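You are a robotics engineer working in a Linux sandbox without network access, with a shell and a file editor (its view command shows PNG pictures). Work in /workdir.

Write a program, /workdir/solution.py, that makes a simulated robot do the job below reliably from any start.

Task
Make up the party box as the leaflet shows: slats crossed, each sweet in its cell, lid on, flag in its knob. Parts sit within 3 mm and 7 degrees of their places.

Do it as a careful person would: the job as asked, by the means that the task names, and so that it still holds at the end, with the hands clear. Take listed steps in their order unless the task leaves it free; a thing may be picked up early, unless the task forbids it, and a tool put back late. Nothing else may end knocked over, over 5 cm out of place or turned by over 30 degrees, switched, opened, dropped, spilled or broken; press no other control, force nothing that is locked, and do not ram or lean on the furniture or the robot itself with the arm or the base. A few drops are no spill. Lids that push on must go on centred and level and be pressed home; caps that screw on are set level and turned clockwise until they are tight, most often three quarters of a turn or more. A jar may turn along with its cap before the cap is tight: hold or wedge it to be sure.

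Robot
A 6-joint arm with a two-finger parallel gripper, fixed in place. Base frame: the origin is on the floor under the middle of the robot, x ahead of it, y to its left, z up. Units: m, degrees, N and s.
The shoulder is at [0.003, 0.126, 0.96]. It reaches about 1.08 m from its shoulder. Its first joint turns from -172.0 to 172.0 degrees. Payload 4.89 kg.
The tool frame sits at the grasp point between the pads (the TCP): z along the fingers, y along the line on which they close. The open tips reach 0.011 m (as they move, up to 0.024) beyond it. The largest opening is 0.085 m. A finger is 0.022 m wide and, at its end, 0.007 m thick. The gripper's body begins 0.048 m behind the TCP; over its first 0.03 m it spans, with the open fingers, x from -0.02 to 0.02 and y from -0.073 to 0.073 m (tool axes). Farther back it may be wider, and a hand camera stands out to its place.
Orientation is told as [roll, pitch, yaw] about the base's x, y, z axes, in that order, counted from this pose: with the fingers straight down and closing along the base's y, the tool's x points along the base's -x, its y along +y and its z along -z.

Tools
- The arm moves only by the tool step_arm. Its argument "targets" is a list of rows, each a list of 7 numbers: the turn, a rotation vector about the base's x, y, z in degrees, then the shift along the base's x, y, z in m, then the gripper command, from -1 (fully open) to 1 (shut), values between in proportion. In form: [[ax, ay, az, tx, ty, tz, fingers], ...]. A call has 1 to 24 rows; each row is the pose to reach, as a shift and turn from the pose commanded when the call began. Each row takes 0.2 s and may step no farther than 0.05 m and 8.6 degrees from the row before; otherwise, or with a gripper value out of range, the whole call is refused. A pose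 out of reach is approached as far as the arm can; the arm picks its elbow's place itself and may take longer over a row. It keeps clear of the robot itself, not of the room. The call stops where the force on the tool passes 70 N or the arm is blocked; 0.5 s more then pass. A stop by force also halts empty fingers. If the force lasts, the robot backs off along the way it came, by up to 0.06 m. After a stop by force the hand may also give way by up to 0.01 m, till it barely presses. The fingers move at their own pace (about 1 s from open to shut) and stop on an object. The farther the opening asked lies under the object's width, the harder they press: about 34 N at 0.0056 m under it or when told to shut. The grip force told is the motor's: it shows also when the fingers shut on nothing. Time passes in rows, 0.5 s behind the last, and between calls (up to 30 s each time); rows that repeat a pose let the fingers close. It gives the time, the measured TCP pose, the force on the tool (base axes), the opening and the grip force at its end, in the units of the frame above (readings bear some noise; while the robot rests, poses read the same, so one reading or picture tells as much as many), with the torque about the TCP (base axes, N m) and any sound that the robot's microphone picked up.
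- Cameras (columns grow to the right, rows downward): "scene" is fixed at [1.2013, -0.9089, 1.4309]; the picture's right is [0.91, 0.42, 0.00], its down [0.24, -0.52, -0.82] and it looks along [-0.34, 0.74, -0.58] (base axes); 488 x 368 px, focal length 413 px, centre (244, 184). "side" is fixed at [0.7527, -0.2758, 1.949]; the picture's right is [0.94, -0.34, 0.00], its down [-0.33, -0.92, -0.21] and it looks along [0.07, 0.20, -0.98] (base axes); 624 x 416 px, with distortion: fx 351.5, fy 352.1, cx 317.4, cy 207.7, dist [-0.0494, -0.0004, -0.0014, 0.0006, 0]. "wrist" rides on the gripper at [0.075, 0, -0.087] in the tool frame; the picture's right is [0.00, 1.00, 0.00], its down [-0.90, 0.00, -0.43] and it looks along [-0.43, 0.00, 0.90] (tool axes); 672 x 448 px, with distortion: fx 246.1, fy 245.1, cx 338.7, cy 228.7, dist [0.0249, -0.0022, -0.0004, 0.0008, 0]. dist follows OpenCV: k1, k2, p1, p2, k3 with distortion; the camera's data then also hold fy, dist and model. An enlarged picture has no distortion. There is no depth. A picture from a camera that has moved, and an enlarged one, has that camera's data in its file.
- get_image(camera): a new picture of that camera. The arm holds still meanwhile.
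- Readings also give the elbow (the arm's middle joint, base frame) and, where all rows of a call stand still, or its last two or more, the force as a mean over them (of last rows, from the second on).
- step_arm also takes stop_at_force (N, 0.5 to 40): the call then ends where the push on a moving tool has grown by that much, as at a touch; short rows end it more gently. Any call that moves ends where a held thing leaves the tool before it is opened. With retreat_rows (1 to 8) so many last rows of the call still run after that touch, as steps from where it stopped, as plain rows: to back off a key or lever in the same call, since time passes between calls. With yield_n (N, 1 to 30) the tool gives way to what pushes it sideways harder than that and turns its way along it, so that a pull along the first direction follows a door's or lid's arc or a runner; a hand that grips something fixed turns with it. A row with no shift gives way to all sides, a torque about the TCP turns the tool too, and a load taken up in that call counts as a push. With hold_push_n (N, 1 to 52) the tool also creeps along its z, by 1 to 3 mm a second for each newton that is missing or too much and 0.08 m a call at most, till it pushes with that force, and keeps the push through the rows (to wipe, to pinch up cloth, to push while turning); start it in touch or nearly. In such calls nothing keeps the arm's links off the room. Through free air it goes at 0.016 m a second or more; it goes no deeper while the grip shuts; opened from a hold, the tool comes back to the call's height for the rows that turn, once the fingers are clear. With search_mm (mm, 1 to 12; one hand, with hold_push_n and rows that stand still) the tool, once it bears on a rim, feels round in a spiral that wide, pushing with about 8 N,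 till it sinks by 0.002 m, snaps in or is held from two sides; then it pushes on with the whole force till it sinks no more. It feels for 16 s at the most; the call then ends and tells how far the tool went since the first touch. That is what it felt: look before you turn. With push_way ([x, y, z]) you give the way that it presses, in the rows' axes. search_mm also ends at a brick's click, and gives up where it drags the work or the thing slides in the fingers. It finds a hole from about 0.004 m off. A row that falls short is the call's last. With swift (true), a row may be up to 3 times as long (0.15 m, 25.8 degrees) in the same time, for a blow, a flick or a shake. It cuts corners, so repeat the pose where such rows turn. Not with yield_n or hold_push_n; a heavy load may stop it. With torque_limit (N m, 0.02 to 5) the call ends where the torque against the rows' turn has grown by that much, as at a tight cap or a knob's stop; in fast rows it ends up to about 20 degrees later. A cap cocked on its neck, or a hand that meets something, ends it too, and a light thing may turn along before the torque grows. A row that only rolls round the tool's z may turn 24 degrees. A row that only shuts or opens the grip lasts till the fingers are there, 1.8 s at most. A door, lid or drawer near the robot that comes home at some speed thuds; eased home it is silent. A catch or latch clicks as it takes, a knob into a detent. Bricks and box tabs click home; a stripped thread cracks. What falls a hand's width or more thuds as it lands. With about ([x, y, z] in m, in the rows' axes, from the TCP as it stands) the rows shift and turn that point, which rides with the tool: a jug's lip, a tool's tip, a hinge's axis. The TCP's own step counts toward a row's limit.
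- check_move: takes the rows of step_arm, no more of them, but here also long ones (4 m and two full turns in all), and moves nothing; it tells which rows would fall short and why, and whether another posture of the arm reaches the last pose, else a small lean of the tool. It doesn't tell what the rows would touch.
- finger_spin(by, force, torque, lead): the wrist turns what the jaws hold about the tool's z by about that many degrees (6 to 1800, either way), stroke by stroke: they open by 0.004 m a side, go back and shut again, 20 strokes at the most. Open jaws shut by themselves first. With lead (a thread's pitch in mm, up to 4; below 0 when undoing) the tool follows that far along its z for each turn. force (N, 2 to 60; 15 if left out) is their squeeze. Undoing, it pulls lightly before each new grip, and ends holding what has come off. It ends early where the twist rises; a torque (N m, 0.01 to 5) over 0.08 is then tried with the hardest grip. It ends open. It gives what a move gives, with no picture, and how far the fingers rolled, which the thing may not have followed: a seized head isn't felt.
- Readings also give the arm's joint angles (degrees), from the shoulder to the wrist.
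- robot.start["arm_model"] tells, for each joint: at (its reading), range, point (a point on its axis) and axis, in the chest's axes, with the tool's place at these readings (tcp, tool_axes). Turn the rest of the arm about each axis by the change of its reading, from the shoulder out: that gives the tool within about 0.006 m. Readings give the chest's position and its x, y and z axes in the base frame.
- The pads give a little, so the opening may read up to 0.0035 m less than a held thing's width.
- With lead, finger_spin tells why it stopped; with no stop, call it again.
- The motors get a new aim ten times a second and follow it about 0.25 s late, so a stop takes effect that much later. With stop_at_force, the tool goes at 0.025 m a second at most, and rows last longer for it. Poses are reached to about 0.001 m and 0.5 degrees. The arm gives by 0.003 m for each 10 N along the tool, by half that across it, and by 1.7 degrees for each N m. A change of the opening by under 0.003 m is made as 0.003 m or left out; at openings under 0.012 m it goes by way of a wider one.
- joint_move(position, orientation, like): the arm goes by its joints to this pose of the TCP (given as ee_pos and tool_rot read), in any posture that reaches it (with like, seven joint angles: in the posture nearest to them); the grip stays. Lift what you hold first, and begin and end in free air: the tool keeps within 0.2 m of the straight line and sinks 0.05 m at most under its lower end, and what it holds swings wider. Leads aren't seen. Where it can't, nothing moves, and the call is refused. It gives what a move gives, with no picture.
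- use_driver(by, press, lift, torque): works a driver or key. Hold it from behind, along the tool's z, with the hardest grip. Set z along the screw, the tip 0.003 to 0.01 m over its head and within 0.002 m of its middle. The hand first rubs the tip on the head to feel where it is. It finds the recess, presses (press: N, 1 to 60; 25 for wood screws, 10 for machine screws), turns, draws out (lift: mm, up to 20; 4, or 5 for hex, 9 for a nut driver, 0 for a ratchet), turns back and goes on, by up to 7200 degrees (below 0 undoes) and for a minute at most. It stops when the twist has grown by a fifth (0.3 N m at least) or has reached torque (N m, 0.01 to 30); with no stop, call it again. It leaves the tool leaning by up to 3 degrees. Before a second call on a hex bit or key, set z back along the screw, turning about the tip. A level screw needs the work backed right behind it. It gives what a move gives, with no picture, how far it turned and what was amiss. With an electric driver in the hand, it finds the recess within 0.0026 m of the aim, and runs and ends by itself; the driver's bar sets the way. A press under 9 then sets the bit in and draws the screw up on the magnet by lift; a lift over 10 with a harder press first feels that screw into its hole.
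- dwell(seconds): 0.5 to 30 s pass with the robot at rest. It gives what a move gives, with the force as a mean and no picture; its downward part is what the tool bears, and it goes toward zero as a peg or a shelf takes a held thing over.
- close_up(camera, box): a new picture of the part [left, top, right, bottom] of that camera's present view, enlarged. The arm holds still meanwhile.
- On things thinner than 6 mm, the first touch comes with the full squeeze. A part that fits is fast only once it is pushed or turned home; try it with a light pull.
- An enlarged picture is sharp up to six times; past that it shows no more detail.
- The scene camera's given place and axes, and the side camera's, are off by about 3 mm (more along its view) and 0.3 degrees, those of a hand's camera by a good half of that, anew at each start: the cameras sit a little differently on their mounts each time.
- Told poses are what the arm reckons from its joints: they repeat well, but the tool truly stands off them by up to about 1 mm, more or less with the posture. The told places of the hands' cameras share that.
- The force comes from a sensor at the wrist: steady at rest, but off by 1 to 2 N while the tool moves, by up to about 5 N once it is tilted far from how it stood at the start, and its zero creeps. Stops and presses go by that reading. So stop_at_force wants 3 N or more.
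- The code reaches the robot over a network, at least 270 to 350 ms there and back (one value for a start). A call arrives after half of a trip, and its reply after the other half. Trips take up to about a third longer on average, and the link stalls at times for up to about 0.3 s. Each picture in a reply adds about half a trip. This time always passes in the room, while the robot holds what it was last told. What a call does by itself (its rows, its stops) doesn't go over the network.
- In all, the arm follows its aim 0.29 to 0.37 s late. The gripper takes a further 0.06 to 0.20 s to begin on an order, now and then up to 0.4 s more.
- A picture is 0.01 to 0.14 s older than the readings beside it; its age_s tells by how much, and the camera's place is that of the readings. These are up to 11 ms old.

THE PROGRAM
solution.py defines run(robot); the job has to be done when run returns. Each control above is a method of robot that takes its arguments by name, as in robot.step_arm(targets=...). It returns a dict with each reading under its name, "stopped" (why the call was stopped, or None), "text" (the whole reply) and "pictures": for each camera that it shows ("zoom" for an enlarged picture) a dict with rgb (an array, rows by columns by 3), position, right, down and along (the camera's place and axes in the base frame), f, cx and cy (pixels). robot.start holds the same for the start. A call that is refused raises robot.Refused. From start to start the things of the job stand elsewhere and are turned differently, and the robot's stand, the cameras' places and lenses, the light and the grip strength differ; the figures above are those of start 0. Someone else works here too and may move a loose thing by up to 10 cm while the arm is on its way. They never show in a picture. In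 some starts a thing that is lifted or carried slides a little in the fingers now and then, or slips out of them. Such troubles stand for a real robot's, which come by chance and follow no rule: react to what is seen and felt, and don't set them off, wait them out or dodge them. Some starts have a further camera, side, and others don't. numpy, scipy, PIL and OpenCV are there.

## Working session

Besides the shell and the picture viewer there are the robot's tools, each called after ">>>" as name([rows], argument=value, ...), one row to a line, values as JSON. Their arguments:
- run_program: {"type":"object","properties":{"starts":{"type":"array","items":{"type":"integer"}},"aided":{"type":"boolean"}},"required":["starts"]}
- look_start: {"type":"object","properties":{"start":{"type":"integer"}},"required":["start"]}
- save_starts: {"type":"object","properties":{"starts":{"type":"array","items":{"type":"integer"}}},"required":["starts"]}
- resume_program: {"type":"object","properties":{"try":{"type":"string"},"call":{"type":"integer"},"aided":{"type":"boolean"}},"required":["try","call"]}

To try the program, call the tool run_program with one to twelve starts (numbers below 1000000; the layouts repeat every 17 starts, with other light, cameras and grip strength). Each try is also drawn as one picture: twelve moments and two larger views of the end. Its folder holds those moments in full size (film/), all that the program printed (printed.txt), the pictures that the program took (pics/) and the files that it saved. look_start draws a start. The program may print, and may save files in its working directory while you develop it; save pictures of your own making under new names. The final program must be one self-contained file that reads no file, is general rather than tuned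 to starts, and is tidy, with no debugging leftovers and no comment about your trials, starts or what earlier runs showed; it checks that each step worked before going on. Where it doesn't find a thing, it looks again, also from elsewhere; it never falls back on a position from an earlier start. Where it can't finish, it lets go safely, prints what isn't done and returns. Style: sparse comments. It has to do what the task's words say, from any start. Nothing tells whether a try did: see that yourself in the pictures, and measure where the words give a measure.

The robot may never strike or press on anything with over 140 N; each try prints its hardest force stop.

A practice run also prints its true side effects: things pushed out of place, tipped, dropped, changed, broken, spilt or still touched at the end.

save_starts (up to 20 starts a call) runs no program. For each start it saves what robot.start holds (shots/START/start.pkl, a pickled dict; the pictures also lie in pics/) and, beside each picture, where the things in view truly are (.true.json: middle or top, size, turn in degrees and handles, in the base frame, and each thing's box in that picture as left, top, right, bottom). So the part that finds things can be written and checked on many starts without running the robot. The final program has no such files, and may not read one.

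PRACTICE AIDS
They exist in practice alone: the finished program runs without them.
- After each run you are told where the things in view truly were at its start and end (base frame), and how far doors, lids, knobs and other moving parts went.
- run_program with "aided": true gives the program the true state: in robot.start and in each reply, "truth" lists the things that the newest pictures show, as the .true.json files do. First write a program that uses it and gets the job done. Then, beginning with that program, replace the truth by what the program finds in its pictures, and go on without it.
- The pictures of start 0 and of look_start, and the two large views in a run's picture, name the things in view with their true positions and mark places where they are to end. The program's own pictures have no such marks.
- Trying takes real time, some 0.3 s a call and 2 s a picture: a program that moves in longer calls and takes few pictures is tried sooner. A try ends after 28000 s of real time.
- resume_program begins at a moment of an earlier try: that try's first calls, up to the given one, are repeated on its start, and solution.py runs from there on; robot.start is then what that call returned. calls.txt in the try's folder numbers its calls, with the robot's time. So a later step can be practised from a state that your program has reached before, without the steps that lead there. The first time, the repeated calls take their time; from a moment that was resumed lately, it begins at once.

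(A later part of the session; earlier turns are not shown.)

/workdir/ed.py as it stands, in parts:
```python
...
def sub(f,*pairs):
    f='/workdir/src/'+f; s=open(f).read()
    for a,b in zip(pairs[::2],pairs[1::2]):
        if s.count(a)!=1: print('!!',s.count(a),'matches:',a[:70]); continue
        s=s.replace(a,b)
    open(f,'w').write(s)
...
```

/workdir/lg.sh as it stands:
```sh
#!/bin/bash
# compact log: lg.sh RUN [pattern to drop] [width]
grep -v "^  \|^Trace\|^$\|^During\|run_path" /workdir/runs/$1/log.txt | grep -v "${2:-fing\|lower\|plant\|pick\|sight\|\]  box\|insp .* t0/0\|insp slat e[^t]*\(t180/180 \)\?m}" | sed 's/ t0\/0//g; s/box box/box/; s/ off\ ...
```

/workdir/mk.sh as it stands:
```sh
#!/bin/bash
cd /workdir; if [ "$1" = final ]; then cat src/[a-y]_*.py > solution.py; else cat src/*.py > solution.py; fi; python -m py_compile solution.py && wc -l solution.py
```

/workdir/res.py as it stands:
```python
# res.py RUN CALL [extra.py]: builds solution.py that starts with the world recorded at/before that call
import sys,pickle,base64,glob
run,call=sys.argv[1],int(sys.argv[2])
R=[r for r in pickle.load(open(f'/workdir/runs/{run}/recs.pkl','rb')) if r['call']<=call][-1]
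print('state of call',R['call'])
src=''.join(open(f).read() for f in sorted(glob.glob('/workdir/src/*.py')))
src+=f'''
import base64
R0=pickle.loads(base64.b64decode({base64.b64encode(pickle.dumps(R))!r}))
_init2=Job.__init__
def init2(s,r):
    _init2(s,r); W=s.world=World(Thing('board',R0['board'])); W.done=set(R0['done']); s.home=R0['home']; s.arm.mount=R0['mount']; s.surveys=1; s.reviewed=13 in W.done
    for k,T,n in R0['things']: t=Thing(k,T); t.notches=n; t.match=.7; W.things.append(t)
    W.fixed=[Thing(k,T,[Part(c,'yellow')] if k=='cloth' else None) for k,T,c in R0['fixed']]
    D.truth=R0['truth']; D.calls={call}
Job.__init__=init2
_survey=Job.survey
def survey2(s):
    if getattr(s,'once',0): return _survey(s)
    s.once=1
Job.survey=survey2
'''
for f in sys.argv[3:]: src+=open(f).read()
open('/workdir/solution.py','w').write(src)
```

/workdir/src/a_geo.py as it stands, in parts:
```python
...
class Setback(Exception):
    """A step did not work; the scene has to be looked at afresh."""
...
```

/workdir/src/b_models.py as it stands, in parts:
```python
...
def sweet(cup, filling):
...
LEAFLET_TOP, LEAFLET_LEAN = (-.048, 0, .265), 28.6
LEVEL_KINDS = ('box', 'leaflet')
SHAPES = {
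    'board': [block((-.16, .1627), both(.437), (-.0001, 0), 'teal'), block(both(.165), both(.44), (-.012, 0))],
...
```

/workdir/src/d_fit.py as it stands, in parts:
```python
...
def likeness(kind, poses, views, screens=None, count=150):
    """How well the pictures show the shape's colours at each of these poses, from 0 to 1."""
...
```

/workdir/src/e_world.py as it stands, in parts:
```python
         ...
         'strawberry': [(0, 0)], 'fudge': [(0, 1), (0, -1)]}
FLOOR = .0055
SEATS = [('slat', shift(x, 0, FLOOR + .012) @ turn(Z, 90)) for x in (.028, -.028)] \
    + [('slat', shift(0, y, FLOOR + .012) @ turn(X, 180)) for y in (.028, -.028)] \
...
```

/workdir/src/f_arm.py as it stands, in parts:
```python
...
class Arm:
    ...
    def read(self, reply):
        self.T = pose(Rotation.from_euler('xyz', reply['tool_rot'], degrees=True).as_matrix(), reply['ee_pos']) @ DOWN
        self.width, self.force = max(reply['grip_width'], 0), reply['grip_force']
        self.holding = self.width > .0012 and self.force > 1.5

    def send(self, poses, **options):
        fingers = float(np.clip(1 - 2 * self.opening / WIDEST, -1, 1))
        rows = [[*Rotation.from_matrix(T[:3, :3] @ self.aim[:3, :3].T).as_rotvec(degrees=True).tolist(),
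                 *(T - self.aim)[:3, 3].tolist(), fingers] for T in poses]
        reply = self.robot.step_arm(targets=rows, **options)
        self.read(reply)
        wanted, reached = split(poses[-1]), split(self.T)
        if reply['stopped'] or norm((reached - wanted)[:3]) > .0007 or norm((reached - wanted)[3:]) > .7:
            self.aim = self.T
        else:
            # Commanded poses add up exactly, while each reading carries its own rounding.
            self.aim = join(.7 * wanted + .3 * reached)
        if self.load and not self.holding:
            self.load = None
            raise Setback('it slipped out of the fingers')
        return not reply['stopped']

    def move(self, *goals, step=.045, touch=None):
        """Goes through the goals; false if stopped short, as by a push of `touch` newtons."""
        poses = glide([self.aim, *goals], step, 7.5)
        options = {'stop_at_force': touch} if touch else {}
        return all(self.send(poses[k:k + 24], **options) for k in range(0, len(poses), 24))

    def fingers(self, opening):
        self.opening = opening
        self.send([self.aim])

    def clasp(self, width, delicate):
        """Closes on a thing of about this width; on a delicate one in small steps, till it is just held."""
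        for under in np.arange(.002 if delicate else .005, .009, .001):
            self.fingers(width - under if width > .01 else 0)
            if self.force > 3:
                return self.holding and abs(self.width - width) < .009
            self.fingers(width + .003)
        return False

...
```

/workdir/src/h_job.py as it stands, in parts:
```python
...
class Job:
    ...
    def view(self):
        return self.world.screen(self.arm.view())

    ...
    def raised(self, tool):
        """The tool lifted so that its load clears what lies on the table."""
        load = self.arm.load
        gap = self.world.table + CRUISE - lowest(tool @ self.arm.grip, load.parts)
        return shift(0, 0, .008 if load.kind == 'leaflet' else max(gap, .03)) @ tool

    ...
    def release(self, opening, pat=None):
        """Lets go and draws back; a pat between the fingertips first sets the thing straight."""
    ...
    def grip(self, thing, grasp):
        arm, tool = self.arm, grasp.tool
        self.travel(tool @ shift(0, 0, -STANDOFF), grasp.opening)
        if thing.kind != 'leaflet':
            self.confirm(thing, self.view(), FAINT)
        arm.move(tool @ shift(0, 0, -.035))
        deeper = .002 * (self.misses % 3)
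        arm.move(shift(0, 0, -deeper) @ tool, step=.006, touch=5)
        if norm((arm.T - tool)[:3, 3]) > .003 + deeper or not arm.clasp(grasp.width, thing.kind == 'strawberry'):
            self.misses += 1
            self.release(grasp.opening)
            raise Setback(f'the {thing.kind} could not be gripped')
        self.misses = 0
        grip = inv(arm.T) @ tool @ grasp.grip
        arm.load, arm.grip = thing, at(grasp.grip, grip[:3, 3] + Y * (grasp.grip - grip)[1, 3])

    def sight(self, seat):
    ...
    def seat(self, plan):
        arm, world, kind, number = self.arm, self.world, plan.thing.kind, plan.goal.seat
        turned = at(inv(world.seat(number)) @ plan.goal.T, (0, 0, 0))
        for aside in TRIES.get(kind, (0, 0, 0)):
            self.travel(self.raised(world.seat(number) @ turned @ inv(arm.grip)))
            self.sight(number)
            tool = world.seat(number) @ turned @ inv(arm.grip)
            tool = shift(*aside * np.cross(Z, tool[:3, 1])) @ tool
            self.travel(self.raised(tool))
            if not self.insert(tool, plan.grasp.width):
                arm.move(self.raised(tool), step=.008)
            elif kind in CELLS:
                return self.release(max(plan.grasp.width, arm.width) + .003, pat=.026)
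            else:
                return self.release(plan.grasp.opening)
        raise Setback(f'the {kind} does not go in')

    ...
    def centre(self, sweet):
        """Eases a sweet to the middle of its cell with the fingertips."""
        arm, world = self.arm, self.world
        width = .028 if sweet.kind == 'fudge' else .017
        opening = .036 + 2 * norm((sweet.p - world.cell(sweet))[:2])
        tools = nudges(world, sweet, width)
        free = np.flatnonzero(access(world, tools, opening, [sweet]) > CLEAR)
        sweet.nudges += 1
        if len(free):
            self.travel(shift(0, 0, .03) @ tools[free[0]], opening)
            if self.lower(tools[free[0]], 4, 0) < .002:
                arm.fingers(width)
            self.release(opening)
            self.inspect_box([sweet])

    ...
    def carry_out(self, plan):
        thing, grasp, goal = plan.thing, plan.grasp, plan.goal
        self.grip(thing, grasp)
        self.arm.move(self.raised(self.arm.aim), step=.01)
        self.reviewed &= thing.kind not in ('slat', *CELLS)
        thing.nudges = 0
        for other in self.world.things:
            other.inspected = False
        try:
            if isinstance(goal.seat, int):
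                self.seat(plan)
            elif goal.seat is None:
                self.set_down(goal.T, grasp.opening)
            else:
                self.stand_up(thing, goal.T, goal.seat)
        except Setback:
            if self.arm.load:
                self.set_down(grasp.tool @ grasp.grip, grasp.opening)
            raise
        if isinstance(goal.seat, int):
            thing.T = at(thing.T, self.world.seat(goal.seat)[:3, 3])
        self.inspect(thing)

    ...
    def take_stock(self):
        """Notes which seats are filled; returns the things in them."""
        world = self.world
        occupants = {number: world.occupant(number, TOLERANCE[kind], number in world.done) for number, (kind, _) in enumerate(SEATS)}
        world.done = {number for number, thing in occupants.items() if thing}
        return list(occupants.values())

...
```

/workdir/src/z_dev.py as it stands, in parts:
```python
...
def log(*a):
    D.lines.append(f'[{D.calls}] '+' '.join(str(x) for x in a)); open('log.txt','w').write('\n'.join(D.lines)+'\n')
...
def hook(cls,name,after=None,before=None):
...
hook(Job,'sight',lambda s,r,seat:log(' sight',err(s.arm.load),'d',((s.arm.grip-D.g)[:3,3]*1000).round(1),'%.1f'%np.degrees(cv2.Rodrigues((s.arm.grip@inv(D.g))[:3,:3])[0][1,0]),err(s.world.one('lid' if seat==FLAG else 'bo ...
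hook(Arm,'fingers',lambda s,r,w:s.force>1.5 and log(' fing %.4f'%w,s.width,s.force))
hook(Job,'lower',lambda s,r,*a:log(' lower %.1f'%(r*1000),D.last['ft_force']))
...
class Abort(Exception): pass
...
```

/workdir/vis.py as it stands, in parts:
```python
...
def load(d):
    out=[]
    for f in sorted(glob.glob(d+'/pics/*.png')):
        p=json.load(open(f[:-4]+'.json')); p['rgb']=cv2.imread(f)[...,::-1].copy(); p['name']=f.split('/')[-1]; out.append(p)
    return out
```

```bash
cd /workdir && for r in runs/03[2345]*; do echo "## $r"; grep -A14 '== strawberry' $r/log.txt | grep -E 'strawberry|fing|pick|lower|STOP' | cut -c1-130 | head -16; done
```

```text
## runs/032_start0
## runs/032_start10
[289] == strawberry [0.742 0.288 0.757] T0 -> 10 [ 0.776 -0.178  0.798] yaw 80,90 tilt 0,0 w0.037 c1.1 t=711
[294] STOP stopped in row 1: the held thing left the tool; the commande
[296]  fing 0.0340 0.0351 1.9
[298]  fing 0.0330 0.0348 4.1
[298]  pick straw e0.2,0.2,0.5 t0/0 m0.71 w 0.0348 4.1
[303]  lower -0.3 [-0.6, 0.3, -0.8]
[305]  fing 0.0260 0.0285 7.1
[322]  fing 0.0320 0.036 9.5
[322]  pick fudge e-0.0,-0.3,1.6 t0/0 m0.64 w 0.036 9.5
[327]  lower -0.4 [-0.6, -0.1, -1.0]
## runs/032_start12
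[353] == strawberry [0.85  0.095 0.77 ] T0 -> 10 [ 0.928 -0.131  0.798] yaw 65,90 tilt 0,0 w0.037 c0.9 t=854
[358] STOP stopped in row 1: the held thing left the tool; the commande
[360]  fing 0.0340 0.0353 2.0
[362]  fing 0.0330 0.035 3.2
[362]  pick straw e0.3,0.0,1.3 t0/0 m0.83 w 0.035 3.2
[367]  lower 0.2 [-0.9, 0.5, 0.2]
[369]  fing 0.0260 0.0285 7.6
[386]  fing 0.0320 0.0361 11.3
[386]  pick fudge e0.4,-0.1,1.6 t0/0 m0.68 w 0.0361 11.3
[391]  lower 0.4 [-0.6, 0.6, 0.2]
## runs/032_start3
[267] == strawberry [0.75  0.095 0.769] T0 -> 10 [ 0.828 -0.129  0.798] yaw 20,0 tilt 0,0 w0.037 c0.9 t=639
[272]  fing 0.0350 0.036 2.1
[274]  fing 0.0340 0.0355 3.9
[274]  pick straw e0.1,-0.2,0.2 t0/0 m0.69 w 0.0355 3.9
[279]  lower -0.1 [0.4, 0.4, 0.0]
[281]  fing 0.0260 0.0293 8.5
[298]  fing 0.0320 0.036 10.5
[298]  pick fudge e-0.0,-0.0,1.8 t0/0 m0.65 w 0.036 10.5
[303]  lower -0.7 [-0.1, 0.8, 0.2]
[305]  fing 0.0260 0.0329 20.5
## runs/033_start3
## runs/034_start0
[338] == strawberry [0.767 0.08  0.769] T0 -> 10 [ 0.826 -0.129  0.797] yaw 45,90 tilt 0,0 w0.037 c1.0 t=909
[343] STOP stopped in row 1: the held thing left the tool; the commande
[345]  fing 0.0340 0.034 3.2
[345]  pick straw e-0.4,0.1,0.0 t0/0 m0.71 w 0.034 3.2
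[350]  lower 0.2 [-0.1, -0.6, -0.5]
[352]  fing 0.0260 0.0281 5.6
[369]  fing 0.0320 0.0356 16.0
[369]  pick fudge e-0.3,-0.2,1.2 t0/0 m0.68 w 0.0356 16.0
[374]  lower -0.3 [-0.4, -0.8, 0.6]
[376]  fing 0.0260 0.0328 31.8
## runs/034_start1
## runs/034_start13
## runs/034_start2
[404] == strawberry [ 0.719 -0.127  0.769] T0 -> 10 [ 0.877 -0.23   0.797] yaw 15,-0 tilt 0,0 w0.037 c0.9 t=1108
[409] STOP stopped in row 1: the held thing left the tool; the commande
[413]  fing 0.0330 0.0349 3.0
[415]  fing 0.0320 0.0344 5.5
[415]  pick straw e0.1,0.3,-0.0 t0/0 m0.72 w 0.0344 5.5
[420]  lower 0.2 [0.1, -0.3, -0.6]
[422]  fing 0.0260 0.0284 7.5
[439]  fing 0.0320 0.0356 10.1
[439]  pick fudge e0.2,0.2,1.0 t0/0 m0.65 w 0.0356 10.1
[441] STOP stopped in row 9: the held thing left the tool; the commande
[441] SETBACK in travel it slipped out of the fingers []
## runs/034_start5
## runs/034_start6
## runs/035_start1
[662] == strawberry [ 0.661 -0.02   0.77 ] T0 -> 10 [ 0.827 -0.182  0.797] yaw 85,90 tilt 0,0 w0.037 c1.1 t=1887
[669]  fing 0.0340 0.0357 3.5
[669]  pick straw e0.3,0.1,0.7 t0/0 m0.79 w 0.0357 3.5
[674]  lower 0.7 [0.2, 0.7, 1.4]
[676]  fing 0.0260 0.0288 7.2
[693]  fing 0.0320 0.036 10.3
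[693]  pick fudge e0.3,0.0,1.1 t0/0 m0.67 w 0.036 10.3
[698]  lower 0.5 [-0.1, 0.3, 1.4]
[700]  fing 0.0260 0.0329 16.8
## runs/035_start13
[369] == strawberry [0.787 0.396 0.757] T0 -> 10 [ 0.926 -0.081  0.797] yaw 90,90 tilt 0,0 w0.037 c0.9 t=965
[374]  fing 0.0350 0.0353 4.8
[374]  pick straw e-0.7,0.2,-0.5 t0/0 m0.74 w 0.0353 4.8
[379]  lower 0.3 [-0.9, -0.5, 0.2]
[381]  fing 0.0260 0.0288 7.9
[398]  fing 0.0320 0.0357 10.0
[398]  pick fudge e-0.6,0.2,0.5 t0/0 m0.69 w 0.0357 10.0
[403]  lower 0.2 [-0.8, -0.2, -0.1]
[405]  fing 0.0260 0.0328 20.3
## runs/035_start5
[365] == strawberry [0.706 0.26  0.758] T0 -> 10 [ 0.777 -0.23   0.798] yaw 45,90 tilt 0,0 w0.037 c1.1 t=933
[370] STOP stopped in row 1: the held thing left the tool; the commande
[374] STOP stopped in row 1: the held thing left the tool; the commande
[378]  fing 0.0310 0.0318 4.0
[378]  pick straw e0.7,0.6,1.2 t0/0 m0.76 w 0.0318 4.0
[383]  lower -0.3 [0.4, 0.3, -0.2]
[385] STOP stopped in row 1: the held thing left the tool; the commande
[402]  fing 0.0320 0.036 12.6
[402]  pick fudge e0.6,0.1,1.8 t0/0 m0.66 w 0.036 12.6
[407]  lower 0.1 [0.8, -0.3, 0.3]
## runs/035_start6
[563] == strawberry [0.84  0.315 0.757] T0 -> 10 [ 0.877 -0.18   0.797] yaw 90,89 tilt 0,0 w0.037 c0.8 t=1499
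[570]  fing 0.0340 0.0351 4.4
[570]  pick straw e0.4,-1.1,0.4 t0/0 m0.76 w 0.0351 4.4
[572] INJECT drop strawberry [ 0.872 -0.123  0.836]
[573] SETBACK in fingers it slipped out of the fingers []
[610] == strawberry [ 0.87  -0.122  0.807] T0 -> None [0.803 0.02  0.77 ] yaw 125,120 tilt 0,0 w0.037 c0.6 t=1665
[615] STOP stopped in row 1: the held thing left the tool; the commande
[617]  fing 0.0340 0.0351 2.2
[619]  fing 0.0330 0.0343 3.0
[621]  fing 0.0320 0.0343 4.7
[621]  pick straw e-0.3,-0.5,-0.5 t0/0 m0.57 w 0.0343 4.7
[624]  lower -1.6 [0.6, 0.6, 3.5]
[640]  fing 0.0000 0.0031 28.1
[640]  pick leafl e-5.1,0.1,0.1 y1.3 t0/0 m0.43 w 0.0031 28.1
[642]  lower 293.9 [0.1, 0.7, -1.1]
[669] == strawberry [0.804 0.02  0.769] T0 -> 10 [ 0.877 -0.18   0.797] yaw -45,-0 tilt 0,0 w0.037 c1.0 t=1836
## runs/035_start7
[314] == strawberry [0.852 0.329 0.758] T0 -> 10 [ 0.877 -0.131  0.797] yaw 90,89 tilt 0,0 w0.037 c0.9 t=821
[319] STOP stopped in row 1: the held thing left the tool; the commande
[323] STOP stopped in row 1: the held thing left the tool; the commande
[327]  fing 0.0310 0.0321 4.9
[327]  pick straw e-0.1,0.6,0.9 t0/0 m0.76 w 0.0321 4.9
[332]  lower -0.2 [0.5, 0.3, 0.0]
[334]  fing 0.0260 0.0273 3.2
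[351]  fing 0.0320 0.0357 11.4
[351]  pick fudge e-0.3,-0.3,1.3 t0/0 m0.64 w 0.0357 11.4
[356]  lower 0.1 [-0.3, -0.3, -0.2]
## runs/035_start8
[467] == strawberry [ 0.718 -0.151  0.77 ] T0 -> 10 [ 0.877 -0.232  0.797] yaw 5,-1 tilt 0,0 w0.037 c0.8 t=1258
[474]  fing 0.0340 0.0353 3.6
[474]  pick straw e-0.1,-0.1,0.8 t0/0 m0.86 w 0.0353 3.6
[479]  lower 0.1 [0.1, 1.7, -0.1]
[481]  fing 0.0260 0.0287 8.5
[498]  fing 0.0320 0.0353 10.1
[498]  pick fudge e-0.1,-0.4,0.2 t0/0 m0.64 w 0.0353 10.1
[503]  lower 0.5 [-0.2, 1.4, -0.8]
[505]  fing 0.0260 0.032 22.4
```

```bash
cd /workdir && sed -n '312,340p' runs/035_start7/calls.txt | cut -c1-260; cat runs/036_start7/printed.txt | cut -c1-900; tail -30 runs/036_start7/solution.py
```

```text
312 818.9 s step_arm
313 820.7 s step_arm
314 821.0 s get_image
315 824.5 s step_arm
316 824.9 s get_image
317 826.2 s step_arm
318 828.6 s step_arm
319 830.6 s step_arm
320 832.0 s step_arm
321 833.4 s step_arm
322 834.8 s step_arm
323 837.2 s step_arm
324 838.5 s step_arm
325 839.9 s step_arm
326 841.5 s step_arm
327 842.9 s step_arm
328 845.3 s step_arm
329 849.5 s step_arm
330 849.9 s get_image
331 852.3 s step_arm
332 855.1 s step_arm
333 856.5 s step_arm
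334 857.8 s step_arm
335 859.2 s step_arm
336 861.2 s step_arm
337 863.4 s step_arm
338 863.8 s get_image
339 869.8 s step_arm
340 871.6 s step_arm
time_s: 828.6
ee_pos: [0.852, 0.3289, 0.7717]
tool_rot: [-0.1, -0.1, 89.8]
ft_force: [-0.1, 0.1, 0.0]
wrist_torque: [-0.02, -0.01, 0.0]
grip_width: 0.0525
grip_force: 0.0
joint angles: [13.5, 63.2, 0.0, 47.4, 110.8, 89.9, -76.3]
elbow: [0.4273, 0.0961, 1.1521]
joints allow a turn about the tool's z of: [250.0, -90.0]
chest position: [0.0001, 0.0, 0.9599]
chest axes: [[1.0, 0.0, 0.0], [0.0, 1.0, 0.0], [0.0, 0.0, 1.0]] 0.0525
0.035 0.0348 0.0 [-0.2, 0.3, 0.1] 831.1 stopped in row 1: the held thing left the tool; the commanded pose is now the measured one
time_s: 831.1
ee_pos: [0.852, 0.3288, 0.7713]
tool_rot: [-0.1, -0.1, 90.3]
ft_force: [-0.2, 0.3, 0.1]
mean force: [-0.04, 0.1, 0.62]
wrist_torque: [-0.04, -0.01, -0.02]
grip_width: 0.0348
grip_force: 0.0
joint angles: [13.5, 63.2, 0.0, 47.4, 110.8, 89.9, -76.8]
elbow: [0.4272, 0.096, 1.1509]
joints allow a turn about the tool's z of: [250.0, -90.0]
chest position: [0.0001, 0.0, 0.9599]
chest axes: [[1.0, 0.0, 0.0], [0.0, 1.0, 0.0], [0.0, 0.0, 1.0]]
stopped in row 1: the held thing left the tool; the commanded pose is now the measured one
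def run(robot):
    print(robot.start['text'][:1500] if 'text' in robot.start else '', robot.start['grip_width'])
    def f(w,n=1):
        r=robot.step_arm(targets=[[0,0,0,0,0,0,1-2*w/.085]]*n); print(w,r['grip_width'],r['grip_force'],r['ft_force'],r['time_s'],r['stopped']); return r
    robot.close_up(camera='wrist',box=[240,220,440,353])
    r=f(.035); print(r['text'])
    robot.close_up(camera='wrist',box=[240,220,440,353])
```

```bash
cd /workdir && cat > solution.py <<'E'
def run(robot):
    def f(w,n=1):
        r=robot.step_arm(targets=[[0,0,0,0,0,0,1-2*w/.085]]*n); print(w,r['grip_width'],r['grip_force'],r['ft_force'],r['time_s'],(r['stopped'] or '')[:45]); return r
    def t():
        r=robot.get_image(camera='wrist'); T=r['truth']; T=T['things'] if isinstance(T,dict) else T
        print([o for o in T if 'straw' in o['name']])
    t()
    for w in (.043,.040,.037,.034,.034):
        f(w)
    t()
    r=robot.dwell(seconds=3); print(r['grip_width'],r['grip_force'])
    f(.040); f(.037); f(.034); t()
    f(.045)
    robot.step_arm(targets=[[0,0,0,0,0,.04,0]])
E
```

```text
(no output)
```

>>> resume_program(try="035_start7", call=318, aided=true)

```text
start 7: the program ran to its end; ended at 851 s after 14 calls; force stops 0; side effects: none; picture: runs/037_start7/film.png
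truly, at the start (base frame, m): divider slat middle [0.81, 0.165, 0.764], turned -180.0 degrees; divider slat middle [0.81, 0.205, 0.764], turned -180.0 degrees; divider slat middle [0.81, 0.245, 0.764], turned -180.0 degrees; divider slat middle [0.81, 0.285, 0.764], turned -180.0 degrees; chocolate sweet middle [1.018, 0.051, 0.757], turned -169.0 degrees; chocolate sweet middle [0.825, 0.08, 0.769], turned -103.0 degrees; chocolate sweet middle [0.749, 0.012, 0.769], turned 110.0 degrees; chocolate sweet middle [0.951, -0.369, 0.769], turned -61.0 degrees; coconut sweet middle [1.039, -0.079, 0.757], turned 134.0 degrees; coconut sweet middle [0.806, 0.01, 0.769], turned -97.0 degrees; peanut fudge middle [0.87, 0.025, 0.768], turned 90.0 degrees; peanut fudge middle [0.749, 0.333, 0.756], turned 12.0 degrees; strawberry sweet middle [0.852, 0.328, 0.757], turned -1.0 degrees; window lid middle [0.766, -0.497, 0.785], turned -69.0 degrees; little flag middle [0.76, -0.292, 0.794], turned 90.0 degrees; yellow t-shirt middle [0.562, 0.246, 0.772], its own corners (two of the hem, then the upper outer ends) [[0.641, 0.25, 0.741], [0.569, 0.242, 0.741], [0.513, 0.344, 0.741], [0.617, 0.169, 0.741]], the middle of its top edge [0.478, 0.269, 0.745], 20% lying open
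truly, at the end (base frame, m): divider slat middle [0.848, -0.131, 0.77], turned 90.0 degrees; divider slat middle [0.906, -0.132, 0.77], turned 89.0 degrees; divider slat middle [0.878, -0.102, 0.77], turned 180.0 degrees; divider slat middle [0.877, -0.159, 0.77], turned 180.0 degrees; chocolate sweet middle [0.934, -0.075, 0.775], turned -166.0 degrees; chocolate sweet middle [0.82, -0.187, 0.775], turned -123.0 degrees; chocolate sweet middle [0.933, -0.188, 0.775], turned 152.0 degrees; chocolate sweet middle [0.821, -0.076, 0.775], turned -106.0 degrees; coconut sweet middle [0.821, -0.131, 0.775], turned -139.0 degrees; coconut sweet middle [0.933, -0.132, 0.775], turned -101.0 degrees; peanut fudge middle [0.87, 0.031, 0.768], turned 90.0 degrees; peanut fudge middle [0.749, 0.333, 0.756], turned 12.0 degrees; strawberry sweet middle [0.852, 0.328, 0.757], turned -1.0 degrees; window lid middle [0.766, -0.497, 0.785], turned -69.0 degrees; little flag middle [0.76, -0.294, 0.794], turned 90.0 degrees; yellow t-shirt middle [0.562, 0.246, 0.772], its own corners (two of the hem, then the upper outer ends) [[0.641, 0.25, 0.741], [0.569, 0.242, 0.741], [0.513, 0.344, 0.741], [0.617, 0.169, 0.741]], the middle of its top edge [0.478, 0.269, 0.745], 20% lying open
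[{'name': 'strawberry sweet', 'centre': [0.852, 0.328, 0.757], 'size': [0.037, 0.037, 0.034], 'yaw': -1.0, 'tilt': 0, 'foot_top_z': [0.74, 0.774]}]
0.043 0.0432 0.0 [-0.1, -0.1, 0.4] 830.5 
0.04 0.0405 0.1 [-0.1, 0.2, 0.3] 832.4 
0.037 0.0372 0.0 [0.2, -0.1, 0.2] 834.2 
0.034 0.0345 0.2 [0.1, 0.1, -0.2] 836.1 stopped in row 1: the held thing left the too
0.034 0.0339 0.3 [0.2, 0.0, -0.2] 837.3 
[{'name': 'strawberry sweet', 'centre': [0.852, 0.328, 0.757], 'size': [0.037, 0.037, 0.034], 'yaw': -1.0, 'tilt': 0, 'foot_top_z': [0.74, 0.774]}]
0.0339 0.0
0.04 0.0399 0.0 [0.0, 0.1, 0.0] 843.0 
0.037 0.0369 0.0 [0.3, 0.0, 0.0] 844.8 
0.034 0.0339 0.5 [0.3, -0.1, 0.0] 846.7 
[{'name': 'strawberry sweet', 'centre': [0.852, 0.328, 0.757], 'size': [0.037, 0.037, 0.034], 'yaw': -1.0, 'tilt': 0, 'foot_top_z': [0.74, 0.774]}]
0.045 0.0453 0.0 [0.0, 0.1, 0.0] 848.6
```

```bash
cd /workdir && cat > solution.py <<'E'
def run(robot):
    S={}
    def f(w,dz=0,n=1):
        r=robot.step_arm(targets=[[0,0,0,0,0,dz*(k+1)/n,1-2*w/.085] for k in range(n)]); print(' ',w,dz,r['grip_width'],r['grip_force'],r.get('mean force'),r['time_s'],(r['stopped'] or '')[:45]); return r
    def t():
        r=robot.get_image(camera='wrist'); T=r['truth']; T=T['things'] if isinstance(T,dict) else T
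        print([(o['centre'],o['size'],o['tilt']) for o in T if 'straw' in o['name']])
    for w in (.037,.0365,.036,.0355,.035,.0345,.034):
        f(w+.0035); f(w); f(w,.008,2); t(); f(w,-.008,2)
    f(.045)
    robot.step_arm(targets=[[0,0,0,0,0,.04,0]])
E
```

```text
(no output)
```

>>> resume_program(try="035_start7", call=318, aided=true)

```text
start 7: the program ran to its end; ended at 879 s after 37 calls; force stops 0; side effects: none; picture: runs/038_start7/film.png
truly, at the start (base frame, m): divider slat middle [0.81, 0.165, 0.764], turned -180.0 degrees; divider slat middle [0.81, 0.205, 0.764], turned -180.0 degrees; divider slat middle [0.81, 0.245, 0.764], turned -180.0 degrees; divider slat middle [0.81, 0.285, 0.764], turned -180.0 degrees; chocolate sweet middle [1.018, 0.051, 0.757], turned -169.0 degrees; chocolate sweet middle [0.825, 0.08, 0.769], turned -103.0 degrees; chocolate sweet middle [0.749, 0.012, 0.769], turned 110.0 degrees; chocolate sweet middle [0.951, -0.369, 0.769], turned -61.0 degrees; coconut sweet middle [1.039, -0.079, 0.757], turned 134.0 degrees; coconut sweet middle [0.806, 0.01, 0.769], turned -97.0 degrees; peanut fudge middle [0.87, 0.025, 0.768], turned 90.0 degrees; peanut fudge middle [0.749, 0.333, 0.756], turned 12.0 degrees; strawberry sweet middle [0.852, 0.328, 0.757], turned -1.0 degrees; window lid middle [0.766, -0.497, 0.785], turned -69.0 degrees; little flag middle [0.76, -0.292, 0.794], turned 90.0 degrees; yellow t-shirt middle [0.562, 0.246, 0.772], its own corners (two of the hem, then the upper outer ends) [[0.641, 0.25, 0.741], [0.569, 0.242, 0.741], [0.513, 0.344, 0.741], [0.617, 0.169, 0.741]], the middle of its top edge [0.478, 0.269, 0.745], 20% lying open
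truly, at the end (base frame, m): divider slat middle [0.848, -0.131, 0.77], turned 90.0 degrees; divider slat middle [0.906, -0.132, 0.77], turned 89.0 degrees; divider slat middle [0.878, -0.102, 0.77], turned 180.0 degrees; divider slat middle [0.877, -0.159, 0.77], turned 180.0 degrees; chocolate sweet middle [0.934, -0.075, 0.775], turned -166.0 degrees; chocolate sweet middle [0.82, -0.187, 0.775], turned -123.0 degrees; chocolate sweet middle [0.933, -0.188, 0.775], turned 152.0 degrees; chocolate sweet middle [0.821, -0.076, 0.775], turned -106.0 degrees; coconut sweet middle [0.821, -0.131, 0.775], turned -139.0 degrees; coconut sweet middle [0.933, -0.132, 0.775], turned -101.0 degrees; peanut fudge middle [0.87, 0.031, 0.768], turned 90.0 degrees; peanut fudge middle [0.749, 0.333, 0.756], turned 12.0 degrees; strawberry sweet middle [0.852, 0.328, 0.757], turned -1.0 degrees; window lid middle [0.766, -0.497, 0.785], turned -69.0 degrees; little flag middle [0.76, -0.294, 0.794], turned 90.0 degrees; yellow t-shirt middle [0.562, 0.246, 0.772], its own corners (two of the hem, then the upper outer ends) [[0.641, 0.25, 0.741], [0.569, 0.242, 0.741], [0.513, 0.344, 0.741], [0.617, 0.169, 0.741]], the middle of its top edge [0.478, 0.269, 0.745], 20% lying open
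  0.0405 0 0.0405 0.0 [0.02, 0.07, 0.17] 830.0 
  0.037 0 0.0372 0.0 [0.06, 0.04, 0.14] 831.9 
  0.037 0.008 0.0372 0.1 None 833.2 
[([0.852, 0.328, 0.757], [0.037, 0.037, 0.034], 0)]
  0.037 -0.008 0.0372 0.1 None 835.1 
  0.04 0 0.0405 0.0 [0.31, 0.32, -0.06] 837.0 
  0.0365 0 0.0369 0.2 [0.32, 0.36, 0.01] 838.2 
  0.0365 0.008 0.0369 0.4 None 839.5 
[([0.852, 0.328, 0.764], [0.037, 0.037, 0.034], 0)]
  0.0365 -0.008 0.0363 0.1 None 841.4 
  0.0395 0 0.0396 0.0 [0.04, 0.12, 0.36] 843.3 
  0.036 0 0.0369 0.7 [0.0, 0.14, 0.32] 845.1 
  0.036 0.008 0.0369 0.3 None 846.5 
[([0.852, 0.328, 0.764], [0.037, 0.037, 0.034], 0)]
  0.036 -0.008 0.0369 0.4 None 848.4 
  0.039 0 0.0396 0.2 [0.06, 0.05, 0.14] 850.2 
  0.0355 0 0.0363 0.7 [-0.06, 0.08, 0.24] 852.0 
  0.0355 0.008 0.0363 1.6 None 853.4 
[([0.852, 0.328, 0.765], [0.037, 0.037, 0.034], 0)]
  0.0355 -0.008 0.0363 1.6 None 855.3 
  0.038500000000000006 0 0.0387 0.0 [-0.02, 0.1, 0.07] 857.2 
  0.035 0 0.036 1.7 [0.0, 0.08, 0.4] 859.0 
  0.035 0.008 0.036 1.8 None 860.4 
[([0.852, 0.328, 0.764], [0.037, 0.037, 0.034], 0)]
  0.035 -0.008 0.036 2.3 None 862.3 
  0.038000000000000006 0 0.0384 0.1 [0.06, -0.13, 0.25] 864.1 
  0.0345 0 0.036 2.2 [0.01, -0.13, 0.39] 866.0 
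  0.0345 0.008 0.036 3.0 None 867.3 
[([0.852, 0.328, 0.764], [0.037, 0.037, 0.034], 0)]
  0.0345 -0.008 0.036 2.4 None 869.2 
  0.037500000000000006 0 0.0381 0.1 [-0.1, -0.05, 0.22] 871.0 
  0.034 0 0.0357 3.1 [-0.09, -0.12, 0.45] 872.4 
  0.034 0.008 0.0357 2.4 None 873.8 
[([0.852, 0.328, 0.764], [0.037, 0.037, 0.034], 0)]
  0.034 -0.008 0.0357 2.9 None 875.7 
  0.045 0 0.0453 0.1 [0.14, -0.04, 0.1] 877.1
```

```bash
cd /workdir && cat > solution.py <<'E'
def run(robot):
    def f(w,dx=0,dz=0):
        r=robot.step_arm(targets=[[0,0,0,dx,0,dz,1-2*w/.085]]); return r
    def s(r): return '%.1f/%.1f%s'%(r['grip_width']*1000,r['grip_force'],'STOP' if r['stopped'] else '')
    for w in (.0365,.036,.0355,.035,.0345):
        for o in (w+.0035,.052):
            out=[]
            for k in range(4):
                f(.045); f(o,dx=.001*(-1)**k); out.append(s(f(w)))
            print(w,o,*out)
    f(.045); f(.045,dz=.04)
E
```

```text
(no output)
```

>>> resume_program(try="035_start7", call=318, aided=true)

```text
start 7: the program ran to its end; ended at 1014 s after 122 calls; force stops 0; side effects: none; picture: runs/039_start7/film.png
truly, at the start (base frame, m): divider slat middle [0.81, 0.165, 0.764], turned -180.0 degrees; divider slat middle [0.81, 0.205, 0.764], turned -180.0 degrees; divider slat middle [0.81, 0.245, 0.764], turned -180.0 degrees; divider slat middle [0.81, 0.285, 0.764], turned -180.0 degrees; chocolate sweet middle [1.018, 0.051, 0.757], turned -169.0 degrees; chocolate sweet middle [0.825, 0.08, 0.769], turned -103.0 degrees; chocolate sweet middle [0.749, 0.012, 0.769], turned 110.0 degrees; chocolate sweet middle [0.951, -0.369, 0.769], turned -61.0 degrees; coconut sweet middle [1.039, -0.079, 0.757], turned 134.0 degrees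; coconut sweet middle [0.806, 0.01, 0.769], turned -97.0 degrees; peanut fudge middle [0.87, 0.025, 0.768], turned 90.0 degrees; peanut fudge middle [0.749, 0.333, 0.756], turned 12.0 degrees; strawberry sweet middle [0.852, 0.328, 0.757], turned -1.0 degrees; window lid middle [0.766, -0.497, 0.785], turned -69.0 degrees; little flag middle [0.76, -0.292, 0.794], turned 90.0 degrees; yellow t-shirt middle [0.562, 0.246, 0.772], its own corners (two of the hem, then the upper outer ends) [[0.641, 0.25, 0.741], [0.569, 0.242, 0.741], [0.513, 0.344, 0.741], [0.617, 0.169, 0.741]], the middle of its top edge [0.478, 0.269, 0.745], 20% lying open
truly, at the end (base frame, m): divider slat middle [0.848, -0.131, 0.77], turned 90.0 degrees; divider slat middle [0.906, -0.132, 0.77], turned 89.0 degrees; divider slat middle [0.878, -0.102, 0.77], turned 180.0 degrees; divider slat middle [0.877, -0.159, 0.77], turned 180.0 degrees; chocolate sweet middle [0.934, -0.075, 0.775], turned -166.0 degrees; chocolate sweet middle [0.82, -0.187, 0.775], turned -123.0 degrees; chocolate sweet middle [0.933, -0.188, 0.775], turned 152.0 degrees; chocolate sweet middle [0.821, -0.076, 0.775], turned -106.0 degrees; coconut sweet middle [0.821, -0.131, 0.775], turned -139.0 degrees; coconut sweet middle [0.933, -0.132, 0.775], turned -101.0 degrees; peanut fudge middle [0.87, 0.031, 0.768], turned 90.0 degrees; peanut fudge middle [0.749, 0.333, 0.756], turned 12.0 degrees; strawberry sweet middle [0.852, 0.328, 0.757], turned -5.0 degrees; window lid middle [0.766, -0.497, 0.785], turned -69.0 degrees; little flag middle [0.76, -0.294, 0.794], turned 90.0 degrees; yellow t-shirt middle [0.562, 0.246, 0.772], its own corners (two of the hem, then the upper outer ends) [[0.641, 0.25,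 0.741], [0.569, 0.242, 0.741], [0.513, 0.344, 0.741], [0.617, 0.169, 0.741]], the middle of its top edge [0.478, 0.269, 0.745], 20% lying open
0.0365 0.04 36.9/0.7 36.9/0.1 36.9/0.5 36.9/0.1
0.0365 0.052 36.9/0.0 36.9/0.1 36.9/0.1 36.9/0.0
0.036 0.0395 36.3/0.3 36.3/0.9 36.9/0.3 36.9/0.2
0.036 0.052 36.9/0.4 36.3/1.0 36.3/0.9 36.3/0.3
0.0355 0.039 36.3/1.3 36.3/0.8 36.0/2.1 36.3/1.7
0.0355 0.052 36.3/0.6 36.0/1.9 36.3/0.7 36.3/0.9
0.035 0.038500000000000006 35.1/5.0 35.1/5.3 35.1/4.7 35.1/4.8
0.035 0.052 35.7/0.0STOP 35.7/0.1 35.7/0.1 35.7/0.1
0.0345 0.038000000000000006 34.5/0.0 34.5/0.1 34.5/0.1 34.5/0.1
0.0345 0.052 34.5/0.1 34.5/0.0 34.5/0.1 34.5/0.0
```

```bash
cd /workdir && cat ed.py && cat > /tmp/e.py <<'E'
from ed import *
sub('src/f_arm.py','''        if self.load and not self.holding:
''','''        if self.load and ('left the tool' in str(reply['stopped']) if self.load.kind == SOFT else not self.holding):
''','''    def clasp(self, width, delicate):
        """Closes on a thing of about this width; on a delicate one in small steps, till it is just held."""
        for under in np.arange(.002 if delicate else .005, .009, .001):
''','''    def cradle(self, width):
        """Closes on a soft thing so lightly that the motor does not feel it."""
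        self.fingers(width + .003)
        self.fingers(width - .0013)
        return True

    def clasp(self, width):
        """Closes on a thing of about this width, no harder than it takes."""
        for under in (.005, .0065, .008):
''')
sub('src/e_world.py',"FLOOR = .0055\n","FLOOR = .0055\n")
sub('src/b_models.py',"LEVEL_KINDS = ('box', 'leaflet')\n","LEVEL_KINDS, SOFT = ('box', 'leaflet'), 'strawberry'\n")
sub('src/h_job.py','''        if norm((arm.T - tool)[:3, 3]) > .003 + deeper or not arm.clasp(grasp.width, thing.kind == 'strawberry'):
            self.misses += 1
            self.release(grasp.opening)
            raise Setback(f'the {thing.kind} could not be gripped')
        self.misses = 0
        grip = inv(arm.T) @ tool @ grasp.grip
        arm.load, arm.grip = thing, at(grasp.grip, grip[:3, 3] + Y * (grasp.grip - grip)[1, 3])
''','''        close = partial(arm.cradle, grasp.width - .0007 * self.misses) if thing.kind == SOFT else partial(arm.clasp, grasp.width)
        self.misses += 1
        if norm((arm.T - tool)[:3, 3]) > .003 + deeper or not close():
            self.release(grasp.opening)
            raise Setback(f'the {thing.kind} could not be gripped')
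        grip = inv(arm.T) @ tool @ grasp.grip
        arm.load, arm.grip = thing, at(grasp.grip, grip[:3, 3] + Y * (grasp.grip - grip)[1, 3])

    def lift(self):
        """Raises the load; a picture has to tell whether a soft one came along."""
        arm, thing = self.arm, self.arm.load
        arm.move(self.raised(arm.aim), step=.01)
        if thing.kind == SOFT and np.argmax(likeness(SOFT, np.array([arm.T @ arm.grip, thing.T]), [self.view()])):
            arm.load = None
            raise Setback(f'the {SOFT} stayed behind')
        self.misses = 0
''','''        self.arm.move(self.raised(self.arm.aim), step=.01)
        self.reviewed''','''        self.lift()
        self.reviewed''','''pat=.026)''','''pat=.03 if kind == SOFT else .026)''',
'''width = .028 if sweet.kind == 'fudge' else .017''','''width = {'fudge': .028, SOFT: .0235}.get(sweet.kind, .017)''')
sub('src/z_dev.py',"hook(Arm,'fingers',lambda s,r,w:s.force>1.5 and","hook(Job,'lift',lambda s,r:s.arm.load.kind==SOFT and log(' lift',s.arm.width,s.arm.force))\nhook(Arm,'fingers',lambda s,r,w:s.force>1.5 and")
E
python /tmp/e.py 2>&1 || PYTHONPATH=. python /tmp/e.py; ./mk.sh; ./lg.sh 035_start7 NONE | sed -n '/== strawberry/,$p' | head -5
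```

```text
import sys
def sub(f,*pairs):
    f='/workdir/src/'+f; s=open(f).read()
    for a,b in zip(pairs[::2],pairs[1::2]):
        if s.count(a)!=1: print('!!',s.count(a),'matches:',a[:70]); continue
        s=s.replace(a,b)
    open(f,'w').write(s)
def between(f,a,b,new):
    f='/workdir/src/'+f; s=open(f).read(); i=s.index(a); j=s.index(b,i+1) if b else len(s); open(f,'w').write(s[:i]+new+s[j:])
Traceback (most recent call last):
  File "/tmp/e.py", line 2, in <module>
    sub('src/f_arm.py','''        if self.load and not self.holding:
    ~~~^^^^^^^^^^^^^^^^^^^^^^^^^^^^^^^^^^^^^^^^^^^^^^^^^^^^^^^^^^^^^
  File "/workdir/ed.py", line 3, in sub
    f='/workdir/src/'+f; s=open(f).read()
                           ~~~~^^^
FileNotFoundError: [Errno 2] No such file or directory: '/workdir/src/src/f_arm.py'
1783 solution.py
[314] == strawberry [0.852 0.329 0.758] T0 -> 10 [ 0.877 -0.131  0.797] yaw 90,89 c0.9
[319] STOP stopped in row 1: the held thing left the tool; the commande
[323] STOP stopped in row 1: the held thing left the tool; the commande
[327]  fing 0.0310 0.0321 4.9
[327]  pick straw e-0.1,0.6,0.9 m0.76 w 0.0321 4.9Traceback (most recent call last):
  File "/tmp/e.py", line 2, in <module>
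    sub('src/f_arm.py','''        if self.load and not self.holding:
    ~~~^^^^^^^^^^^^^^^^^^^^^^^^^^^^^^^^^^^^^^^^^^^^^^^^^^^^^^^^^^^^^
    ''','''        if self.load and ('left the tool' in str(reply['stopped']) if self.load.kind == SOFT else not self.holding):
    ^^^^^^^^^^^^^^^^^^^^^^^^^^^^^^^^^^^^^^^^^^^^^^^^^^^^^^^^^^^^^^^^^^^^^^^^^^^^^^^^^^^^^^^^^^^^^^^^^^^^^^^^^^^^^^^^^^^^^^^^^^^
    ...<11 lines>...
            for under in (.005, .0065, .008):
            ^^^^^^^^^^^^^^^^^^^^^^^^^^^^^^^^^
    ''')
    ^^^^
  File "/workdir/ed.py", line 3, in sub
    f='/workdir/src/'+f; s=open(f).read()
                           ~~~~^^^
FileNotFoundError: [Errno 2] No such file or directory: '/workdir/src/src/f_arm.py'
```

```bash
cd /workdir && sed -i "s#sub('src/#sub('#g" /tmp/e.py && python - <<'E'
s=open('/tmp/e.py').read()
s=s.replace('''        self.misses += 1
        if norm((arm.T - tool)[:3, 3]) > .003 + deeper or not close():
''','''        if norm((arm.T - tool)[:3, 3]) > .003 + deeper or not close():
            self.misses += 1
''').replace('''            arm.load = None
            raise Setback(f'the {SOFT} stayed behind')''','''            arm.load, self.misses = None, self.misses + 1
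            raise Setback(f'the {SOFT} stayed behind')''')
open('/tmp/e.py','w').write(s)
E
PYTHONPATH=. python /tmp/e.py; ./mk.sh; cat > /tmp/x.py <<'E'
_adv=Job.advance
def adv(s):
    s.take_stock()
    if 10 in s.world.done: raise Abort()
    return _adv(s)
Job.advance=adv
E
python res.py 035_start7 314 /tmp/x.py
```

```text
1799 solution.py
state of call 314
```

>>> resume_program(try="035_start7", call=314, aided=true)

```text
start 7: the program ran to its end; ended at 821 s after 0 calls; force stops 0; side effects: none; picture: runs/040_start7/film.png
truly, at the start (base frame, m): divider slat middle [0.81, 0.165, 0.764], turned -180.0 degrees; divider slat middle [0.81, 0.205, 0.764], turned -180.0 degrees; divider slat middle [0.81, 0.245, 0.764], turned -180.0 degrees; divider slat middle [0.81, 0.285, 0.764], turned -180.0 degrees; chocolate sweet middle [1.018, 0.051, 0.757], turned -169.0 degrees; chocolate sweet middle [0.825, 0.08, 0.769], turned -103.0 degrees; chocolate sweet middle [0.749, 0.012, 0.769], turned 110.0 degrees; chocolate sweet middle [0.951, -0.369, 0.769], turned -61.0 degrees; coconut sweet middle [1.039, -0.079, 0.757], turned 134.0 degrees; coconut sweet middle [0.806, 0.01, 0.769], turned -97.0 degrees; peanut fudge middle [0.87, 0.025, 0.768], turned 90.0 degrees; peanut fudge middle [0.749, 0.333, 0.756], turned 12.0 degrees; strawberry sweet middle [0.852, 0.328, 0.757], turned -1.0 degrees; window lid middle [0.766, -0.497, 0.785], turned -69.0 degrees; little flag middle [0.76, -0.292, 0.794], turned 90.0 degrees; yellow t-shirt middle [0.562, 0.246, 0.772], its own corners (two of the hem, then the upper outer ends) [[0.641, 0.25, 0.741], [0.569, 0.242, 0.741], [0.513, 0.344, 0.741], [0.617, 0.169, 0.741]], the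 middle of its top edge [0.478, 0.269, 0.745], 20% lying open
truly, at the end (base frame, m): divider slat middle [0.848, -0.131, 0.77], turned 90.0 degrees; divider slat middle [0.906, -0.132, 0.77], turned 89.0 degrees; divider slat middle [0.878, -0.102, 0.77], turned 180.0 degrees; divider slat middle [0.877, -0.159, 0.77], turned 180.0 degrees; chocolate sweet middle [0.934, -0.075, 0.775], turned -166.0 degrees; chocolate sweet middle [0.82, -0.187, 0.775], turned -123.0 degrees; chocolate sweet middle [0.933, -0.188, 0.775], turned 152.0 degrees; chocolate sweet middle [0.821, -0.076, 0.775], turned -106.0 degrees; coconut sweet middle [0.821, -0.131, 0.775], turned -139.0 degrees; coconut sweet middle [0.933, -0.132, 0.775], turned -101.0 degrees; peanut fudge middle [0.87, 0.031, 0.768], turned 90.0 degrees; peanut fudge middle [0.749, 0.333, 0.756], turned 12.0 degrees; strawberry sweet middle [0.852, 0.328, 0.757], turned -1.0 degrees; window lid middle [0.766, -0.497, 0.785], turned -69.0 degrees; little flag middle [0.76, -0.294, 0.794], turned 90.0 degrees; yellow t-shirt middle [0.562, 0.246, 0.772], its own corners (two of the hem, then the upper outer ends) [[0.641, 0.25, 0.741], [0.569, 0.242, 0.741], [0.513, 0.344, 0.741], [0.617, 0.169, 0.741]], the middle of its top edge [0.478, 0.269, 0.745], 20% lying open
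```

```bash
cd /workdir && cat runs/040_start7/log.txt runs/040_start7/printed.txt | tail -20
```

```text
    try: r=f(s,*a,**k)
           ~^^^^^^^^^^
  File "solution.py", line 1659, in advance
    self.inspect(thing)
    ~~~~~~~~~~~~^^^^^^^
  File "solution.py", line 1736, in g
    try: r=f(s,*a,**k)
           ~^^^^^^^^^^
  File "solution.py", line 1310, in inspect
    self.measure([thing], self.look([thing]))
                          ~~~~~~~~~^^^^^^^^^
  File "solution.py", line 1297, in look
    self.travel(viewpoint(self.world, things, self.arm.aim, views), WIDEST)
    ~~~~~~~~~~~^^^^^^^^^^^^^^^^^^^^^^^^^^^^^^^^^^^^^^^^^^^^^^^^^^^^^^^^^^^^
  File "solution.py", line 1781, in travel2
    if not hasattr(D,'rng'): D.rng=np.random.default_rng(int(s.robot.start['pictures']['scene']['rgb'].sum())+SALT)
                                                             ~~~~~~~~~~~~~~~~~~~~~~~~~^^^^^^^^^
KeyError: 'scene'

[314] END [0, 1, 2, 3, 4, 5, 6, 7, 8, 9] t 0 cpu 1
```

```bash
cd /workdir && python - <<'E'
from ed import *
sub('z_dev.py',"int(s.robot.start['pictures']['scene']['rgb'].sum())+SALT","int(sum(p['rgb'].sum() for k,p in s.robot.start['pictures'].items() if k=='scene'))+SALT")
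E
python res.py 035_start7 314 /tmp/x.py
```

```text
state of call 314
```

>>> resume_program(try="035_start7", call=314, aided=true)

```text
start 7: the program ran to its end; ended at 874 s after 26 calls; force stops 0; side effects: none; picture: runs/041_start7/film.png
truly, at the start (base frame, m): divider slat middle [0.81, 0.165, 0.764], turned -180.0 degrees; divider slat middle [0.81, 0.205, 0.764], turned -180.0 degrees; divider slat middle [0.81, 0.245, 0.764], turned -180.0 degrees; divider slat middle [0.81, 0.285, 0.764], turned -180.0 degrees; chocolate sweet middle [1.018, 0.051, 0.757], turned -169.0 degrees; chocolate sweet middle [0.825, 0.08, 0.769], turned -103.0 degrees; chocolate sweet middle [0.749, 0.012, 0.769], turned 110.0 degrees; chocolate sweet middle [0.951, -0.369, 0.769], turned -61.0 degrees; coconut sweet middle [1.039, -0.079, 0.757], turned 134.0 degrees; coconut sweet middle [0.806, 0.01, 0.769], turned -97.0 degrees; peanut fudge middle [0.87, 0.025, 0.768], turned 90.0 degrees; peanut fudge middle [0.749, 0.333, 0.756], turned 12.0 degrees; strawberry sweet middle [0.852, 0.328, 0.757], turned -1.0 degrees; window lid middle [0.766, -0.497, 0.785], turned -69.0 degrees; little flag middle [0.76, -0.292, 0.794], turned 90.0 degrees; yellow t-shirt middle [0.562, 0.246, 0.772], its own corners (two of the hem, then the upper outer ends) [[0.641, 0.25, 0.741], [0.569, 0.242, 0.741], [0.513, 0.344, 0.741], [0.617, 0.169, 0.741]], the middle of its top edge [0.478, 0.269, 0.745], 20% lying open
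truly, at the end (base frame, m): divider slat middle [0.848, -0.131, 0.77], turned 90.0 degrees; divider slat middle [0.906, -0.132, 0.77], turned 89.0 degrees; divider slat middle [0.878, -0.102, 0.77], turned 180.0 degrees; divider slat middle [0.877, -0.159, 0.77], turned 180.0 degrees; chocolate sweet middle [0.934, -0.075, 0.775], turned -166.0 degrees; chocolate sweet middle [0.82, -0.187, 0.775], turned -123.0 degrees; chocolate sweet middle [0.933, -0.188, 0.775], turned 152.0 degrees; chocolate sweet middle [0.821, -0.076, 0.775], turned -106.0 degrees; coconut sweet middle [0.821, -0.131, 0.775], turned -139.0 degrees; coconut sweet middle [0.933, -0.132, 0.775], turned -101.0 degrees; peanut fudge middle [0.87, 0.031, 0.768], turned 90.0 degrees; peanut fudge middle [0.749, 0.333, 0.756], turned 12.0 degrees; strawberry sweet middle [0.877, -0.132, 0.775], turned -8.0 degrees; window lid middle [0.766, -0.497, 0.785], turned -69.0 degrees; little flag middle [0.76, -0.294, 0.794], turned 90.0 degrees; sweets box middle [0.877, -0.131, 0.768], turned 90.0 degrees
```

```bash
cd /workdir && ./lg.sh 041_start7 NONE
```

```text
[319]  insp straw e0.2,0.2,0.8 m0.78 
[319] == strawberry [0.852 0.328 0.758] T0 -> 10 [ 0.877 -0.131  0.797] yaw -85,-91 c0.9
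[325]  fing 0.0357 0.036 1.6
[325]  pick straw e0.2,0.2,0.8 m0.78 w 0.036 1.6
[327]  lift 0.036 1.5
[329]  sight straw e0.5,-0.0,1.0 m0.78 d [0. 0. 0.] 0.0 box e0.4,-0.5,0.5 y-0.5 m0.70
[331]  lower 0.2 [0.2, 0.0, 0.0]
[340]  box e0.5,-0.3,0.4 y-0.3 m0.70 straw e0.3,0.4,0.6 m0.78 off10:-0.2,-0.3,0.7 TRUE 0.0,-1.0,0.5
[340] Traceback (most recent call last):
[340] END [0, 1, 2, 3, 4, 5, 6, 7, 8, 9, 10] t 873.6 cpu 3
```

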